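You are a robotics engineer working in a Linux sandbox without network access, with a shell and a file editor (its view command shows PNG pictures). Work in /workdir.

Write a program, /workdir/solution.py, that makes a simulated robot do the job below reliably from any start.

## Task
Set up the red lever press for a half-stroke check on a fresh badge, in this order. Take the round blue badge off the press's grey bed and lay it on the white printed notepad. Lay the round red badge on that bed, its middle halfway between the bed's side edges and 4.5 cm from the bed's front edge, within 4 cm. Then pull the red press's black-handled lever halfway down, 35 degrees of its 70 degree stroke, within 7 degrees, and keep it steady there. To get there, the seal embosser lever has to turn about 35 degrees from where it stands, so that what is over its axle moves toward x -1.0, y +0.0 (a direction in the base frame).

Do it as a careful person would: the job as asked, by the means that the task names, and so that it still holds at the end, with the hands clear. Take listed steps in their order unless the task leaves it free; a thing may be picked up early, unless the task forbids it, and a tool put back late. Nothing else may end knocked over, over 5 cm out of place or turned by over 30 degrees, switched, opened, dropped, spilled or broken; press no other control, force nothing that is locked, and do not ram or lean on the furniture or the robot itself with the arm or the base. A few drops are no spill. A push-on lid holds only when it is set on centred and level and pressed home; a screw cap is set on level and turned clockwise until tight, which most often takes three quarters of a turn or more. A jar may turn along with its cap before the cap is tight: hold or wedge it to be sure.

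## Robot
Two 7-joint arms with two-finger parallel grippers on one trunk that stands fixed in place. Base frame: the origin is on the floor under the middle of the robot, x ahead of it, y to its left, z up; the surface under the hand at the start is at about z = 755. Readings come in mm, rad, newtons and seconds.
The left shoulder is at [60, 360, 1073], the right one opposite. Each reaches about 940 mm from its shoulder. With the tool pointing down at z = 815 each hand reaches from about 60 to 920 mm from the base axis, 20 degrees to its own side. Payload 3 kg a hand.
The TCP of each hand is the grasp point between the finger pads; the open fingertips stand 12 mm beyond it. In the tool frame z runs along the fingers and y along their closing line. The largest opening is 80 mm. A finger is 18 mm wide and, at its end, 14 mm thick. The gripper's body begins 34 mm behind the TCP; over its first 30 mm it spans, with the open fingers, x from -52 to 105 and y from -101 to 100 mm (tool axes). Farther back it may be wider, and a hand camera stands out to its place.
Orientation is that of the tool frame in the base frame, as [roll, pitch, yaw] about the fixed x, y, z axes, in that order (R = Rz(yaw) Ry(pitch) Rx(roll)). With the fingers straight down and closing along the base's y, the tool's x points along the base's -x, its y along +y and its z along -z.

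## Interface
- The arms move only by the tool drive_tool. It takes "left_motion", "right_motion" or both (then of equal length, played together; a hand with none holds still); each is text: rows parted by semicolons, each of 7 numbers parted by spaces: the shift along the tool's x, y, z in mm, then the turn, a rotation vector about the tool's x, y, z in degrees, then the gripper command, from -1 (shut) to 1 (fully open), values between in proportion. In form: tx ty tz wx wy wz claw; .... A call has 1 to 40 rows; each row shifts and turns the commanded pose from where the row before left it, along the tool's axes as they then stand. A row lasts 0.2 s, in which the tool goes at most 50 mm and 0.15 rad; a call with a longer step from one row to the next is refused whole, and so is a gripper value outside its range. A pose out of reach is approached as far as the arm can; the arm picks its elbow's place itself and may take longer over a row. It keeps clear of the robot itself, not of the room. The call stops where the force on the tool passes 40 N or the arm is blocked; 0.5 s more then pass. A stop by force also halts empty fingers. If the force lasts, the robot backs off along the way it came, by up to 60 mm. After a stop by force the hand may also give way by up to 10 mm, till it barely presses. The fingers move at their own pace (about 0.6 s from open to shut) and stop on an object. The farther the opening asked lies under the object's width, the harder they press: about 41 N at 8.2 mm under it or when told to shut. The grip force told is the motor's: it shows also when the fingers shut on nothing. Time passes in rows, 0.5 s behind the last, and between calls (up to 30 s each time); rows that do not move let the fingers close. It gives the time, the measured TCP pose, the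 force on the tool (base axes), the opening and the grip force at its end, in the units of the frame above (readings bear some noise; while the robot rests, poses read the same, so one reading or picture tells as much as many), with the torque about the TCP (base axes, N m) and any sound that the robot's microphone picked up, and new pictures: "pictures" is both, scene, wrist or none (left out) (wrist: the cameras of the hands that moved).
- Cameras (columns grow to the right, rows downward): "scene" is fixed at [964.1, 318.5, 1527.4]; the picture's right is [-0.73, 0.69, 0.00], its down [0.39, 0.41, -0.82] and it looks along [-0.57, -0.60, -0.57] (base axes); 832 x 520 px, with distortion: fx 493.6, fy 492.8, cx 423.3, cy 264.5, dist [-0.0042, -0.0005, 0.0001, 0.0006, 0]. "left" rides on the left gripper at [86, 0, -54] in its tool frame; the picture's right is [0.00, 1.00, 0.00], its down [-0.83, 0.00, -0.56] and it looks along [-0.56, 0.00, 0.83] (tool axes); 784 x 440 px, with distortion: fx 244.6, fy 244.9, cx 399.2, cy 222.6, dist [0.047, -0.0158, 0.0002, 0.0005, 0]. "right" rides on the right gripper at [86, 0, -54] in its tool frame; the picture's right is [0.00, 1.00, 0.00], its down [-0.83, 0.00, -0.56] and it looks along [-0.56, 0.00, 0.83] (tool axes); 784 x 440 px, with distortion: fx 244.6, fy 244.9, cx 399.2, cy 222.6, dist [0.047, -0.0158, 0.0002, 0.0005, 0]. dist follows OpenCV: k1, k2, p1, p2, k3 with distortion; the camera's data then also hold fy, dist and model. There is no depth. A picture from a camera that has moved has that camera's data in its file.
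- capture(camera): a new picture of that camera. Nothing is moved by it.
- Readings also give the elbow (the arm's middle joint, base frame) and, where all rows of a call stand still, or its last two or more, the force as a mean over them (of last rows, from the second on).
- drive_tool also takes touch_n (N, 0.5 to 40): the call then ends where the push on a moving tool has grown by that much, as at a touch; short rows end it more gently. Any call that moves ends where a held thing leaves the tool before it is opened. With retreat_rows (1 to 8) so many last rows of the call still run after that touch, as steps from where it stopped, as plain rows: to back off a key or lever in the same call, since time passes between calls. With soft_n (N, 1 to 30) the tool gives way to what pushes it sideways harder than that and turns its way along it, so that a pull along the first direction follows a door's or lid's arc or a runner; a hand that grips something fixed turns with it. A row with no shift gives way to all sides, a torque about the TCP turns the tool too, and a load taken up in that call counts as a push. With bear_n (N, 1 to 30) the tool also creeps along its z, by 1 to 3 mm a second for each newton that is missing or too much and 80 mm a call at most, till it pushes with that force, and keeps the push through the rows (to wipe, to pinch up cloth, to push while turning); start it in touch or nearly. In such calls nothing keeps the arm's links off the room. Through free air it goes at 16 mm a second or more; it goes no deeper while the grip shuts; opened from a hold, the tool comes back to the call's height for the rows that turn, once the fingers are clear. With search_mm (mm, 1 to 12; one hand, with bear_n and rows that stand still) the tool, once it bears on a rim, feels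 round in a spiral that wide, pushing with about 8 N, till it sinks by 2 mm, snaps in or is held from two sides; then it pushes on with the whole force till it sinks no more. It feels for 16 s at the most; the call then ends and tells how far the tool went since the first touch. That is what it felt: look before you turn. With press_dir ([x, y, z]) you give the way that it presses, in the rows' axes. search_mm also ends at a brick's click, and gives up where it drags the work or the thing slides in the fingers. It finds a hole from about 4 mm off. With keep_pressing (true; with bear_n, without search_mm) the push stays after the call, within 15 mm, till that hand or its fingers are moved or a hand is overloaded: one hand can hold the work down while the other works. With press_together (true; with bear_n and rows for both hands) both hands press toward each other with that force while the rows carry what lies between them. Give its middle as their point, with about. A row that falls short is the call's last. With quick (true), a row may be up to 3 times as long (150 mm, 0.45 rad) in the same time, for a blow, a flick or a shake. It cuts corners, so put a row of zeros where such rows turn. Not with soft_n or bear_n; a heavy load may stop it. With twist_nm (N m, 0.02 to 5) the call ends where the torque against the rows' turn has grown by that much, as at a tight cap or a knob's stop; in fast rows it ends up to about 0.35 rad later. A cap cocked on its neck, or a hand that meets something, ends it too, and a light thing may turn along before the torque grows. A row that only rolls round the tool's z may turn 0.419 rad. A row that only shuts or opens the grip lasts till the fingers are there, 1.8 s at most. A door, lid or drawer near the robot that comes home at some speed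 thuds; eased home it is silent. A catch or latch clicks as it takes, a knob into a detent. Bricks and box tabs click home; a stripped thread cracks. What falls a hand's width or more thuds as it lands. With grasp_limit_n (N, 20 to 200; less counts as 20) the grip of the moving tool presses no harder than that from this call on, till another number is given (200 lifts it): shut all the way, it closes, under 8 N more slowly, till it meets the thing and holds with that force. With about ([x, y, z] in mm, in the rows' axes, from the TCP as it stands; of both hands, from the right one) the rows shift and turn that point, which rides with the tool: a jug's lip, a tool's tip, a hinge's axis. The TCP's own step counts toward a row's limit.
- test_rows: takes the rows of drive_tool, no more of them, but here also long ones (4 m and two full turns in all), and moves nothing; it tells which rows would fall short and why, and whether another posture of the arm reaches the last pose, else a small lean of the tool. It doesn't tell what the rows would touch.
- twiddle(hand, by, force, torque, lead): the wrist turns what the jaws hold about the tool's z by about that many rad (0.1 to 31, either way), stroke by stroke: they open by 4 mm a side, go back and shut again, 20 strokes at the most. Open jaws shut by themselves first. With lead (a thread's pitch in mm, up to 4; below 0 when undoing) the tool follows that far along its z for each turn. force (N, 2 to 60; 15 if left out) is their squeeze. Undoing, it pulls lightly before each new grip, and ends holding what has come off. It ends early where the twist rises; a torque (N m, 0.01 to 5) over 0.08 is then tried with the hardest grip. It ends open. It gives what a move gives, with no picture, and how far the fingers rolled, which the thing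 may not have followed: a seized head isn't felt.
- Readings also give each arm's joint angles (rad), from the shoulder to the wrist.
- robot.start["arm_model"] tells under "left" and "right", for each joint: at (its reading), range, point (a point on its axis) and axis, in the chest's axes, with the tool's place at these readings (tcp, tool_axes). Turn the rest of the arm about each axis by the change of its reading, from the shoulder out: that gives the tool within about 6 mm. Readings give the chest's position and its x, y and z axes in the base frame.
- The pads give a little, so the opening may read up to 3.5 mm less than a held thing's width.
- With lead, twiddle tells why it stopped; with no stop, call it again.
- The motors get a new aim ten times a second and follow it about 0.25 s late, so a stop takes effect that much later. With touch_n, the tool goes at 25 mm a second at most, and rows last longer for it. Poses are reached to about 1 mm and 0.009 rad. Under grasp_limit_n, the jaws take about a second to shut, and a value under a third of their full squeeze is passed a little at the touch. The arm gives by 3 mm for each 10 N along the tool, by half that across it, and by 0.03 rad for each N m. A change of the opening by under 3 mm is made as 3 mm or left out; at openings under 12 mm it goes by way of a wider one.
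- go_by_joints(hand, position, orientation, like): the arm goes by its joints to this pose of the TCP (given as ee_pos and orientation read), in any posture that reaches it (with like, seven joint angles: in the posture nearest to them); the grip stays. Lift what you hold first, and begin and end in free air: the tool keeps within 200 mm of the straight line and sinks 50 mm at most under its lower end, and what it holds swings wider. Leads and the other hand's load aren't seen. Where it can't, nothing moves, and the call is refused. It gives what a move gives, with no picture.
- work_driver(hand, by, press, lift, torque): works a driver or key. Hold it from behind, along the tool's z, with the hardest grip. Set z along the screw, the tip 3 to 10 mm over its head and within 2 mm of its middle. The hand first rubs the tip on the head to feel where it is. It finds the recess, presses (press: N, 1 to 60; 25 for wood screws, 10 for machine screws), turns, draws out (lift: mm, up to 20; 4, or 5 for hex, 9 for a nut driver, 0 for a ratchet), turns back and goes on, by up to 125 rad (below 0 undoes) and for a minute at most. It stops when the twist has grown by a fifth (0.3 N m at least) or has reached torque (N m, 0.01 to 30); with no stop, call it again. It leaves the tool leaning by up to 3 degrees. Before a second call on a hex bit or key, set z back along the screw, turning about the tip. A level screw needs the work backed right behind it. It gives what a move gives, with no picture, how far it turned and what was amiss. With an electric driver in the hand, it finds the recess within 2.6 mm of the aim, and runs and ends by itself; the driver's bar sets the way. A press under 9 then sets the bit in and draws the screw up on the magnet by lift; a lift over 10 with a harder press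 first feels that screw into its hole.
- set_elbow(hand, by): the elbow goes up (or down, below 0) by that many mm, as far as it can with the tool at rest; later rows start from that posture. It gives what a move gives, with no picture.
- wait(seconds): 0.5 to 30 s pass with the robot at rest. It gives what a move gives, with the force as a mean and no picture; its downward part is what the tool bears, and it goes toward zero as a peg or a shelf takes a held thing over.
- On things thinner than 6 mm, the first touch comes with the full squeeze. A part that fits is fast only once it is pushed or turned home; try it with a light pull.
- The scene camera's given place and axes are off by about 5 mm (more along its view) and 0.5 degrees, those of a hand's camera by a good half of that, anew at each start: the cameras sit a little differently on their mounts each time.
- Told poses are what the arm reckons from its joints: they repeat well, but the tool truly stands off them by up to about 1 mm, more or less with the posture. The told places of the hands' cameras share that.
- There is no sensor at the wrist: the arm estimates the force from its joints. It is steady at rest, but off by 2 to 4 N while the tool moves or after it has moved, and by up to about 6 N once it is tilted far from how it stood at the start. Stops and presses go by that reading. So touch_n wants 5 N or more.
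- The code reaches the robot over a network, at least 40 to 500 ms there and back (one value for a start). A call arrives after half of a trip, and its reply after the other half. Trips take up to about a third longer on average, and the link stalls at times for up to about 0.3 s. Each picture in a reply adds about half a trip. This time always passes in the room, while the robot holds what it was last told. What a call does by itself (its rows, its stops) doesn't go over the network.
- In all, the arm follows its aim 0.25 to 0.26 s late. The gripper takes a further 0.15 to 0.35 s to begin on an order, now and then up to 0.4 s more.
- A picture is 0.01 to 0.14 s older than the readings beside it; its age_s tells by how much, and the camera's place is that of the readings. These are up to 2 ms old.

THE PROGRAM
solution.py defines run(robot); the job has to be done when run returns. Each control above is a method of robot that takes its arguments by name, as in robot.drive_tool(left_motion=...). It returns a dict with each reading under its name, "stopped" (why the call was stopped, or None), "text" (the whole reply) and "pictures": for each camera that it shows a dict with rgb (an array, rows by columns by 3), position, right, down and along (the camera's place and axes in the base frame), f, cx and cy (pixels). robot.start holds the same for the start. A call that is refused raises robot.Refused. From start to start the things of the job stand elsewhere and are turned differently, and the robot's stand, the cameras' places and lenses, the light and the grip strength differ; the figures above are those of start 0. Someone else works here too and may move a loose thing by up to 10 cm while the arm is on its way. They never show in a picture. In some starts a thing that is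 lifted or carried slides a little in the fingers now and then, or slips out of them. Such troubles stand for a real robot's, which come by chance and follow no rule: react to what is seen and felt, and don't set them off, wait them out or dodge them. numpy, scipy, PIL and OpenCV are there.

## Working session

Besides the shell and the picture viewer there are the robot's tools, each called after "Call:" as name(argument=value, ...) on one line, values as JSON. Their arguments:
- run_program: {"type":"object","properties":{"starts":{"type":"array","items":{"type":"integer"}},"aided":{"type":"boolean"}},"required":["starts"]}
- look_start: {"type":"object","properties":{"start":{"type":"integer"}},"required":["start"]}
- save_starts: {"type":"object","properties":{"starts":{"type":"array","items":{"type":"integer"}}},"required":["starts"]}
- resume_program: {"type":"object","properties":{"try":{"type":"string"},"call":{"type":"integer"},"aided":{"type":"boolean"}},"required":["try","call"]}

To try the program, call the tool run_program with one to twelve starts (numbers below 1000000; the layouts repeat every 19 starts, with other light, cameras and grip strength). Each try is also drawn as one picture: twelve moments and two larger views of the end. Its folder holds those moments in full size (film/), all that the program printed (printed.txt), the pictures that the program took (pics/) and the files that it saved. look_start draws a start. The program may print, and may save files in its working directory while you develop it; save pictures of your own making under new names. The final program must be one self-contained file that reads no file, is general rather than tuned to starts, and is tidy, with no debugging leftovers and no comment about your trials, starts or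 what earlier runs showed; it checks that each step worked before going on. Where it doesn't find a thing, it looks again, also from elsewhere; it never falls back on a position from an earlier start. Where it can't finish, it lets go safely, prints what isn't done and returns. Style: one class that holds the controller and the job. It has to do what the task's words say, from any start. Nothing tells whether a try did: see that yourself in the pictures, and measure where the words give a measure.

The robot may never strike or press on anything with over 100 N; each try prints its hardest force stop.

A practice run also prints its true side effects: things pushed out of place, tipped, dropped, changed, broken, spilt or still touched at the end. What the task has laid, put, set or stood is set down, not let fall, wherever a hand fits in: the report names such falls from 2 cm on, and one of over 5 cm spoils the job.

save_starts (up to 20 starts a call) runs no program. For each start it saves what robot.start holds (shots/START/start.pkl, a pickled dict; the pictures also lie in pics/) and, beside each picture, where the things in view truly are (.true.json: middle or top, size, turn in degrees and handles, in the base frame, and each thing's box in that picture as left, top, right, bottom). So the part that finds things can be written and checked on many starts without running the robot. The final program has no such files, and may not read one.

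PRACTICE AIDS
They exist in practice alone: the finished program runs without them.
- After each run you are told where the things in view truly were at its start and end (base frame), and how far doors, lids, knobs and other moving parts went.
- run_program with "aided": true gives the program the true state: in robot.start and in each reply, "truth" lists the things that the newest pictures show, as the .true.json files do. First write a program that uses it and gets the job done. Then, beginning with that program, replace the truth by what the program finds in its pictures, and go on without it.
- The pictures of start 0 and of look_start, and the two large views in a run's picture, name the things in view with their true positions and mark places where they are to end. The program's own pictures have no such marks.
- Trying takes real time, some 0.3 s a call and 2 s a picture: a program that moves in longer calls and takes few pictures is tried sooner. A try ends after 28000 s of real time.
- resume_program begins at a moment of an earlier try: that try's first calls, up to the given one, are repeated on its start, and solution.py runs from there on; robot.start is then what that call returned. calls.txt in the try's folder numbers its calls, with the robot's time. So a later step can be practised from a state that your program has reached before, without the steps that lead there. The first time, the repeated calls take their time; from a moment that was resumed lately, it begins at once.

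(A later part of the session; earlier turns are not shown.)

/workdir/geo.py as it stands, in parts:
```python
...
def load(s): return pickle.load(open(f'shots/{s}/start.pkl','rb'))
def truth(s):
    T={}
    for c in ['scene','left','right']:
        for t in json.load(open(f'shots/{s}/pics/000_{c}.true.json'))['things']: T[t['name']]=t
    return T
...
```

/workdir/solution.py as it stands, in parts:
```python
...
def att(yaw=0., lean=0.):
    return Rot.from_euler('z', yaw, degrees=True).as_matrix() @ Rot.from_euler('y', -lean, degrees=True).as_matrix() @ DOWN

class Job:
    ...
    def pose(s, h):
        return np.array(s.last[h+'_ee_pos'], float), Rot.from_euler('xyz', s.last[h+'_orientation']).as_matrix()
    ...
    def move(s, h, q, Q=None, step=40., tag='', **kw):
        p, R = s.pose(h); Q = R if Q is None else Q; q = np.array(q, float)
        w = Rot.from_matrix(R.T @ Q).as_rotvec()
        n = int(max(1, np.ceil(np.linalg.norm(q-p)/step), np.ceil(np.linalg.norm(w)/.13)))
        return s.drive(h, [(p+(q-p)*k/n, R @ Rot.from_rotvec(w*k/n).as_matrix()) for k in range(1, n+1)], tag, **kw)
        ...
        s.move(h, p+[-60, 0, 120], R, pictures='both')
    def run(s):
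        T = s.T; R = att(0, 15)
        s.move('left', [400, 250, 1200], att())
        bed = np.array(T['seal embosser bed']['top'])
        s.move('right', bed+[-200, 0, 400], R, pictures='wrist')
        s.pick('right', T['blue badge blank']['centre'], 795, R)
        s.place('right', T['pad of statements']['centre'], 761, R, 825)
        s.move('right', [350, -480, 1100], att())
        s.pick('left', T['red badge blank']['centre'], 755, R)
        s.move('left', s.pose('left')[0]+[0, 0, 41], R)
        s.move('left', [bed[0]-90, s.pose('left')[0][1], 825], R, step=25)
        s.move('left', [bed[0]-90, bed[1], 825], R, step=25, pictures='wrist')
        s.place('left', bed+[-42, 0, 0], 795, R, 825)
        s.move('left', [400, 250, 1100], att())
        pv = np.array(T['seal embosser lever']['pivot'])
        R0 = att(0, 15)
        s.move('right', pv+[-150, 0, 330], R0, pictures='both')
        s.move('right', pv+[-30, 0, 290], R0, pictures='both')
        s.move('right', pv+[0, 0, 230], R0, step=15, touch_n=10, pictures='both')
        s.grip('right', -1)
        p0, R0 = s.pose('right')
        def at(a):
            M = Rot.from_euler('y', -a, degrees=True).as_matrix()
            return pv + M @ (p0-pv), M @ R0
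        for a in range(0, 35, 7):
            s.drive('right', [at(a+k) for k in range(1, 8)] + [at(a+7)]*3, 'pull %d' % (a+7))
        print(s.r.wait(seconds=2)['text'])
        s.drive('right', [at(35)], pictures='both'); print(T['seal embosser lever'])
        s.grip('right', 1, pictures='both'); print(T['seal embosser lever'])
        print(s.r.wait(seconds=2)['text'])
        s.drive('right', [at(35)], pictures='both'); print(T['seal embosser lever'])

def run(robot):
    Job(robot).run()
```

View /workdir/v/a.png

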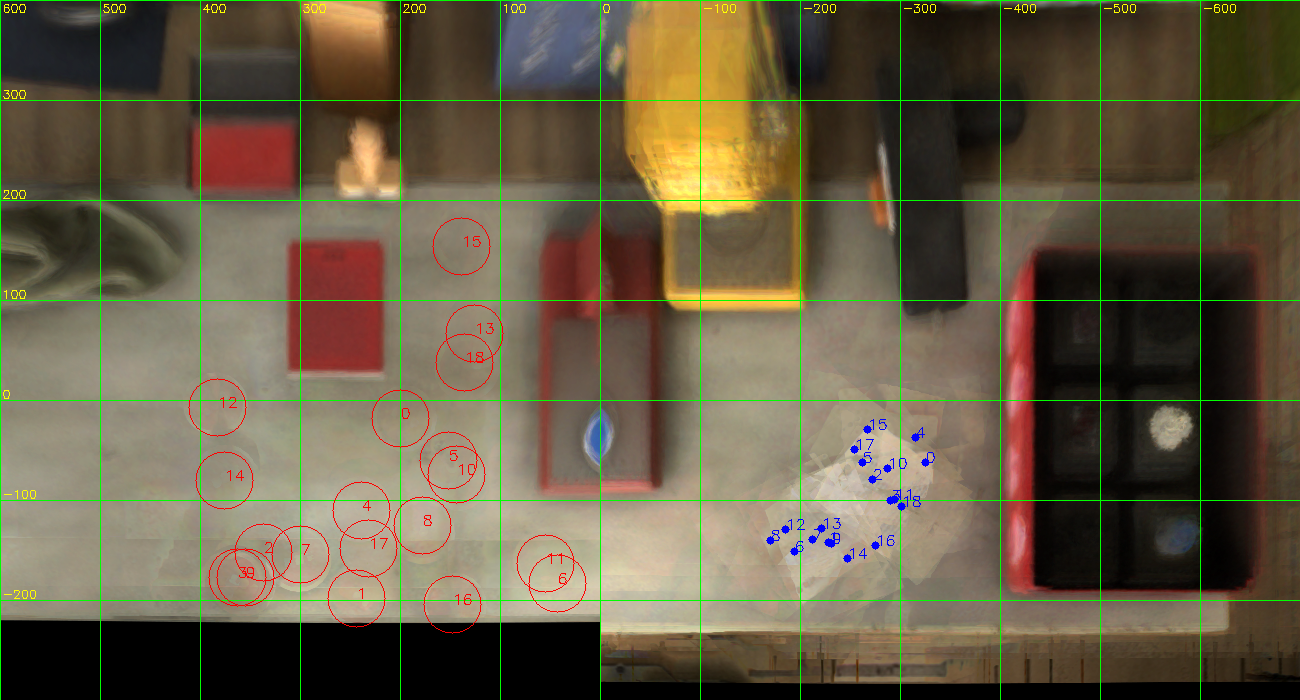

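```bash
cd /workdir; cat > vis.py <<'EOF'
import cv2
import numpy as np
from scipy import optimize
from scipy.spatial.transform import Rotation

TABLE = 755.0
BADGE_RADIUS, BADGE_FACE, BADGE_THICK = 29.0, 26.0, 8.0
PAD_SIZE, PAD_THICK = (140.0, 100.0), 6.0


def project(pic, points):
    """Pixels (..., 2) of base-frame points; NaN for points outside the lens's field."""
    rel = np.asarray(points, float) - np.asarray(pic["position"], float)
    depth = rel @ np.asarray(pic["along"], float)
    depth = np.where(depth > 5.0, depth, np.nan)
    x = rel @ np.asarray(pic["right"], float) / depth
    y = rel @ np.asarray(pic["down"], float) / depth
    k1, k2, p1, p2, k3 = pic.get("dist", np.zeros(5))
    r2 = x * x + y * y
    gain = np.where(r2 < 3.6, 1 + r2 * (k1 + r2 * (k2 + r2 * k3)), np.nan)
    u = x * gain + 2 * p1 * x * y + p2 * (r2 + 2 * x * x)
    v = y * gain + p1 * (r2 + 2 * y * y) + 2 * p2 * x * y
    return np.stack([pic["f"] * u + pic["cx"], pic.get("fy", pic["f"]) * v + pic["cy"]], -1)


def sample(pic, points):
    """Colours at a 2-D array of points, and which of them the picture shows."""
    uv = np.nan_to_num(project(pic, points), nan=-9.0).astype(np.float32)
    colours = cv2.remap(pic["colour"], uv, None, cv2.INTER_LINEAR, borderMode=cv2.BORDER_REPLICATE)
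    return colours, cv2.remap(pic["clear"], uv, None, cv2.INTER_NEAREST) > 0


def level_grid(centre, z, half, step):
    """Points of a level square; rows run along x and columns along y."""
    ticks = np.arange(-round(half / step), round(half / step) + 1) * step
    x, y = np.meshgrid(centre[0] + ticks, centre[1] + ticks, indexing="ij")
    return np.stack([x, y, np.full_like(x, z)], -1)


def prepare(pic, on_hand):
    """A picture with its colour cast taken out and the hand's own fingers masked."""
    rgb = np.asarray(pic["rgb"], np.float32)[..., :3]
    some = rgb[::4, ::4].reshape(-1, 3)
    some = some[(some.min(1) > 35) & (some.max(1) < 245) & (some.min(1) > 0.6 * some.max(1))]
    cast = np.median(some / some.mean(1, keepdims=True), 0) if len(some) > 200 else np.ones(3)
    clear = np.ones(rgb.shape[:2], np.uint8)
    if on_hand:
        rows, cols = np.indices(clear.shape)
        side, low = np.abs(cols - pic["cx"]) / pic["f"], (rows - pic["cy"]) / pic["f"]
        clear[(low > 0.22) & (side > 0.34) & (side < 0.65 + 1.3 * (low - 0.22))] = 0
        clear[low > 0.68] = 0
    return dict(pic, colour=(rgb / cast).astype(np.float32), clear=clear)


def tint(colours, name):
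    """How red or blue colours are: about 0 for grey, up to 1 for the pure colour."""
    red, green, blue = colours[..., 0], colours[..., 1], colours[..., 2]
    own, other = (red, np.maximum(green, blue)) if name == "red" else (blue, (red + green) / 2)
    strength = np.clip((own - other) / (own + 12.0), 0.0, 1.0)
    if name == "red":
        strength = strength * np.clip(2.0 - 5.0 * (green - blue) / (red - blue + 8.0).clip(8.0), 0.0, 1.0)
    return strength


def fit_badge(pic, name, centre):
    """Fit a circle to the edge between a badge's face and its white rim: centre, radius, quality."""
    angles = np.linspace(0, 2 * np.pi, 48, endpoint=False)
    spokes = np.stack([np.cos(angles), np.sin(angles), 0 * angles], -1)
    radii = np.arange(12.0, 42.0, 0.5)
    centre = np.array(centre, float)
    for _ in range(3):
        colours, seen = sample(pic, centre + spokes[:, None] * radii[:, None])
        strength = tint(colours, name)
        face = np.percentile(strength[:, radii < 22], 75)
        fall = (strength[:, :-1] > 0.62 * face) & (strength[:, 1:] <= 0.62 * face) & seen[:, 1:]
        fall &= radii[1:] > 18
        found = fall.any(1)
        if face < 0.2 or found.sum() < 20:
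            return None
        edge = centre[:2] + spokes[found, :2] * (radii[fall.argmax(1)][found, None] + 0.25)
        fit = optimize.least_squares(lambda c: np.linalg.norm(edge - c[:2], axis=1) - c[2],
                                     [*centre[:2], BADGE_FACE], loss="cauchy", f_scale=0.8)
        centre[:2], radius = fit.x[:2], fit.x[2]
    slack = 0.9 + np.linalg.norm(centre - pic["position"]) / pic["f"] / 3
    roundness = np.sum(np.abs(fit.fun) < slack) / len(angles)
    return centre, radius, roundness * np.exp(-((radius - BADGE_FACE) / 5.0) ** 2)


def find_badge(pic, name, near, z, reach):
    """The best round badge of that colour whose top lies at height z: (centre, quality) or None."""
    step = 2.0
    grid = level_grid(near, z, reach + 40, step)
    colours, seen = sample(pic, grid)
    strength = tint(colours, name) * seen
    distance = np.linalg.norm(level_grid((0, 0), 0, 36, step), axis=-1)
    face, rim = (distance > 10) & (distance < 23), (distance > 27) & (distance < 34)
    match = cv2.filter2D(strength, -1, (face / face.sum() - rim / rim.sum()).astype(np.float32))
    peaks = np.argwhere((match > 0.08) & (match == cv2.dilate(match, np.ones((15, 15)))))
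    fits = [fit_badge(pic, name, grid[tuple(p)]) for p in sorted(peaks, key=lambda p: -match[tuple(p)])[:8]]
    fits = [f for f in fits if f and np.abs(f[0][:2] - near[:2]).max() < reach]
    return max(fits, key=lambda f: f[2], default=None)


def find_pad(pic, near, reach):
    """The best pale rectangle of the notepad's size on the table: (centre, turn, quality) or None."""
    step = 2.0
    grid = level_grid(near, TABLE + PAD_THICK, reach + 100, step)
    colours, seen = sample(pic, grid)
    light = cv2.GaussianBlur(np.log(colours.mean(-1) + 10.0), (0, 0), 0.7)
    grey = (colours.min(-1) + 5.0) / (colours.max(-1) + 5.0) > 0.68
    layers = np.dstack([light, seen, grey]).astype(np.float32)
    size, (long, short) = len(grid), (round(s / 2 / step) for s in PAD_SIZE)
    best = None
    for turn in np.arange(0.0, 180.0, 3.0):
        warp = cv2.getRotationMatrix2D(((size - 1) / 2,) * 2, -turn, 1.0)
        light, seen, grey = cv2.split(cv2.warpAffine(layers, warp, (size, size)))
        sides, shown = [], []
        for axis, offset, window in ((0, long, (2 * short - 5, 1)), (1, short, (1, 2 * long - 5))):
            valid = ((np.roll(seen, 2, axis) > 0.99) & (np.roll(seen, -2, axis) > 0.99)).astype(np.float32)
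            rise = np.roll(light, -2, axis) - np.roll(light, 2, axis)
            share = cv2.blur(valid, window)
            for sign in (1, -1):
                edge = cv2.blur(np.clip(sign * rise / 0.15, -0.5, 1.0) * valid, window)
                sides.append(np.roll((edge + 0.04) / (share + 0.1), sign * offset, axis))
                shown.append(np.roll(share, sign * offset, axis))
        inside = (2 * short - 6, 2 * long - 6)
        pale = cv2.blur(grey * seen, inside) / (cv2.blur(seen, inside) + 1e-3)
        score = (np.mean(sides, 0) + np.min(sides, 0)) / 2 * (np.mean(shown, 0) > 0.55) * pale
        at = np.unravel_index(score.argmax(), score.shape)
        col, row = cv2.invertAffineTransform(warp) @ [at[1], at[0], 1.0]
        if best is None or score[at] > best[2]:
            best = grid[0, 0] + [row * step, col * step, 0.0], turn, float(score[at])
    return best
EOF
cat > ev1.py <<'EOF'
import geo,time,sys,numpy as np
from vis import *
for s in map(int,sys.argv[1:]):
    d=geo.load(s);T=geo.truth(s);line=f'{s:3d}'
    for c in ['scene','left','right']:
        p=prepare(d['pictures'][c],c!='scene');line+=' |'+c[0]
        for n,z in(('blue',803),('red',763)):
            f=find_badge(p,n,np.array([520,-100.]),z,480)
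            line+=' %s'%n[0]+(' none          ' if f is None else '%4.0f%4.0f r%2.0f q%.2f'%(*(f[0][:2]-T[n+' badge blank']['centre'][:2]),f[1],f[2]))
        t=time.time();f=find_pad(p,np.array([520,-200.]),380)
        P=T['pad of statements']
        line+=' p%4.0f%4.0f a%3.0f q%.2f'%(*(f[0][:2]-P['centre'][:2]),(f[1]-P['yaw'])%180-90,f[2])
    print(line)
print(time.time()-t)
EOF
python3 ev1.py $(seq 0 18)
```

```text
  0 |s b   1   4 r26 q0.81 r   1   3 r26 q0.99 p   6  11 a  0 q0.89 |l b  -3  -5 r27 q0.98 r  -3  -4 r26 q1.00 p  -6  -5 a -3 q0.94 |r b   3  -3 r27 q0.98 r   4  -4 r26 q1.00 p   5  -3 a -3 q0.94
  1 |s b   4  16 r26 q1.00 r   4  10 r27 q0.99 p   4  21 a  0 q0.94 |l b  -1   1 r26 q1.00 r   1  -0 r26 q1.00 p  -5   3 a  0 q0.94 |r b  -5   3 r27 q0.98 r  -4   5 r27 q0.97 p  -8   2 a -3 q0.94
  2 |s b   6  -1 r27 q0.41 r   7  -4 r27 q0.98 p   6   0 a -2 q0.94 |l b  -1   5 r27 q0.98 r 386  41 r32 q0.11 p   2  10 a  1 q0.93 |r b  -2  -4 r26 q1.00 r  -1  -6 r26 q0.99 p  -4  -5 a -2 q0.94
  3 |s b   5  24 r27 q0.97 r   2  33 r27 q0.98 p   3  17 a -3 q0.94 |l b  -3  -2 r26 q1.00 r  -5   3 r27 q0.99 p  -6  -5 a -3 q0.94 |r b  -2  -5 r26 q0.99 r   1  -7 r26 q0.72 p  -3  -5 a -3 q0.94
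  4 |s b   6 -14 r27 q0.98 r   8 -20 r26 q1.00 p   4  -7 a -2 q0.90 |l b  -0  -0 r27 q0.99 r   1   2 r26 q1.00 p  -2   1 a -2 q0.94 |r b   0  -0 r26 q1.00 r   0  -2 r26 q1.00 p   2   1 a -2 q0.94
  5 |s b  -3   2 r27 q0.93 r  -3   2 r26 q1.00 p  -3  -1 a -2 q0.94 |l b   0   1 r27 q0.98 r   0   1 r26 q0.99 p  -1  -1 a -2 q0.94 |r b  -3  -1 r27 q0.96 r  -3  -2 r26 q0.99 p  -3  -3 a -2 q0.94
  6 |s b   0  -3 r27 q0.96 r  -1  -3 r26 q0.99 p  -0  -3 a  2 q0.92 |l b  -0   1 r27 q0.99 r   0   1 r26 q1.00 p   0   4 a -1 q0.94 |r b   4   0 r27 q0.98 r   4   0 r26 q0.99 p   6   2 a -1 q0.94
  7 |s b -14  12 r27 q0.97 r -14  15 r27 q0.99 p -16  10 a -2 q0.94 |l b  -5  -2 r27 q0.98 r  -5   1 r27 q0.98 p  -4  -4 a  1 q0.94 |r b   0  -1 r26 q0.99 r   1  -1 r26 q1.00 p  -3   1 a -2 q0.94
  8 |s b   4   4 r27 q0.98 r   5   5 r26 q1.00 p   1  -1 a -1 q0.94 |l b  -5  -2 r27 q0.99 r  -5  -0 r26 q1.00 p  -7  -2 a  5 q0.86 |r b  -2  -3 r27 q0.99 r  -1  -5 r27 q0.99 p  -1  -5 a -1 q0.94
  9 |s b  -4   4 r27 q0.95 r  -5   7 r26 q1.00 p  -4   1 a -1 q0.94 |l b  -5  -0 r26 q0.99 r  -6  -0 r26 q0.99 p  -2  -2 a  2 q0.93 |r b   2  -0 r26 q0.99 r   4  -1 r26 q1.00 p   1   0 a -4 q0.94
 10 |s b -10  -3 r27 q0.98 r -11  -3 r26 q0.69 p -14  -3 a -3 q0.94 |l b  -6  -3 r26 q1.00 r  -5  -3 r26 q1.00 p  -8  -4 a -3 q0.94 |r b   1   2 r27 q0.96 r   1   3 r27 q0.99 p  -2  -2 a -3 q0.94
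 11 |s b   4  -3 r26 q0.99 r   4  -2 r27 q0.99 p   1  -5 a -2 q0.94 |l b   4  -0 r26 q1.00 r   4  -0 r26 q1.00 p   4  -2 a -2 q0.94 |r b  -1   0 r27 q0.95 r  -2   1 r27 q0.95 p  -3  -4 a -2 q0.94
 12 |s b -13  -1 r27 q0.98 r -14  -1 r26 q0.74 p -12  -1 a -2 q0.94 |l b   2   2 r26 q1.00 r   3  -1 r26 q0.99 p   7   5 a  1 q0.72 |r b   1   4 r27 q0.98 r   3   5 r26 q0.99 p   3   3 a  1 q0.89
 13 |s b none           r  -7   5 r27 q0.97 p  -4   6 a  1 q0.94 |l b  -5   1 r27 q0.98 r  -6   0 r25 q0.98 p  -5   5 a  1 q0.93 |r b  -3  -3 r26 q1.00 r  -4  -3 r25 q0.71 p  -3  -1 a -2 q0.94
 14 |s b  -1   8 r27 q0.92 r  -3  15 r26 q1.00 p  -1   4 a -1 q0.94 |l b   3  -4 r27 q0.95 r   3  -5 r27 q0.97 p   7  -3 a -1 q0.92 |r b  -1  -2 r27 q0.98 r  -1   1 r26 q0.99 p  -4  -4 a -4 q0.94
 15 |s b  -4   4 r27 q0.93 r  -2   5 r26 q1.00 p  -1  -4 a  0 q0.94 |l b   3  -2 r27 q0.97 r   4  -4 r25 q0.95 p  -1  -3 a -3 q0.94 |r b  -4  -2 r27 q0.97 r  49   1 r27 q0.32 p  -4  -0 a -3 q0.94
 16 |s b   9   1 r26 q0.99 r  11   3 r26 q1.00 p   7  -1 a -1 q0.94 |l b   1  -2 r27 q0.99 r   1  -2 r27 q0.63 p   5  -2 a -1 q0.94 |r b  -8  -3 r26 q0.99 r 374 -85 r24 q0.35 p  -5  -3 a -1 q0.82
 17 |s b  11  -5 r27 q0.94 r  11  -5 r26 q1.00 p  11  -6 a -3 q0.94 |l b  -0   1 r27 q0.98 r 117-647 r23 q0.15 p   0   3 a -3 q0.94 |r b  -2   2 r27 q0.98 r  -2   2 r26 q1.00 p  -4   1 a -3 q0.94
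 18 |s b  17  17 r27 q0.92 r  20  20 r26 q1.00 p  14  11 a -2 q0.94 |l b  -7  -2 r27 q0.98 r  -8  -2 r25 q0.94 p  -7  -3 a -2 q0.94 |r b  -0  -4 r27 q0.95 r  -1  -4 r25 q0.98 p  -2  -6 a -2 q0.94
0.7871840000152588
```

```bash
cd /workdir; cp solution.py explore1.py; python3 - <<'EOF'
src=open('explore1.py').read()
i=src.index('    def run(s):')
new='''    def run(s):
        T = s.T; R = att(0, 15); S = att(0, -15)
        bed = np.array(T['seal embosser bed']['top'], float); pad = np.array(T['pad of statements']['centre'], float)
        red = np.array(T['red badge blank']['centre'], float); blue = np.array(T['blue badge blank']['centre'], float)
        pv = np.array(T['seal embosser lever']['pivot'], float)
        s.move('left', [350, 330, 1250], att())
        for d in ([0, 0], [0, 80], [-70, 0]):
            s.move('right', [pad[0]+d[0], pad[1]+d[1], 1190], S, pictures='wrist', tag='survey')
        for yaw in (-90, -45, 0, 45, 90):
            Q = att(yaw, 15); p, R0 = s.pose('right'); w = Rot.from_matrix(R0.T @ Q).as_rotvec()
            rep = s.r.test_rows(right_motion=s.rows('right', [(np.array([pad[0], pad[1], 950]), Q), (np.array([pad[0], pad[1], 775]), Q)], 1))
            print('TEST', yaw, {k: v for k, v in rep.items() if k != 'truth'} if yaw == -90 else rep['text'])
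        s.move('right', bed+[-140, -60, 390], att(), pictures='wrist', tag='press')
        s.move('right', bed+[-120, 0, 220], att(0, 5), pictures='wrist', tag='press')
        for d in (130, 45):
            s.move('right', [blue[0], blue[1], 797]-R@[0, 0, 12+d], R, pictures='wrist', tag='hover')
        s.move('right', [blue[0], blue[1], 797]-R@[0, 0, 12+130], R)
        s.move('right', bed+[-140, -60, 390], att())
        s.move('right', pv+[-40, 0, 310], att(), pictures='wrist', tag='lever')
        s.move('right', pv+[-110, -130, 320], att(60, 0), pictures='wrist', tag='lever')
        s.move('right', [350, -450, 1250], att())
        for d in ([0, 0], [0, 80], [-70, 0]):
            s.move('left', [red[0]+d[0], red[1]+d[1], 1190], S, pictures='wrist', tag='survey')
        for yaw in (-90, -45, 0, 45, 90):
            Q = att(yaw, 15)
            rep = s.r.test_rows(left_motion=s.rows('left', [(np.array([red[0], red[1], 950]), Q), (np.array([red[0], red[1], 770]), Q)], 1))
            print('TEST', yaw, rep['text'])
        R = att(-90 if red[0] > bed[0] else 0, 15)
        s.move('left', [red[0], red[1], 1190], R)
        for d in (130, 55):
            s.move('left', [red[0], red[1], 757]-R@[0, 0, 12+d], R, pictures='wrist', tag='hover')
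        print({k: v.get('centre') for k, v in T.items()})

def run(robot):
    Job(robot).run()
'''
open('solution.py','w').write(src[:i]+new)
EOF
```

```text
(no output)
```

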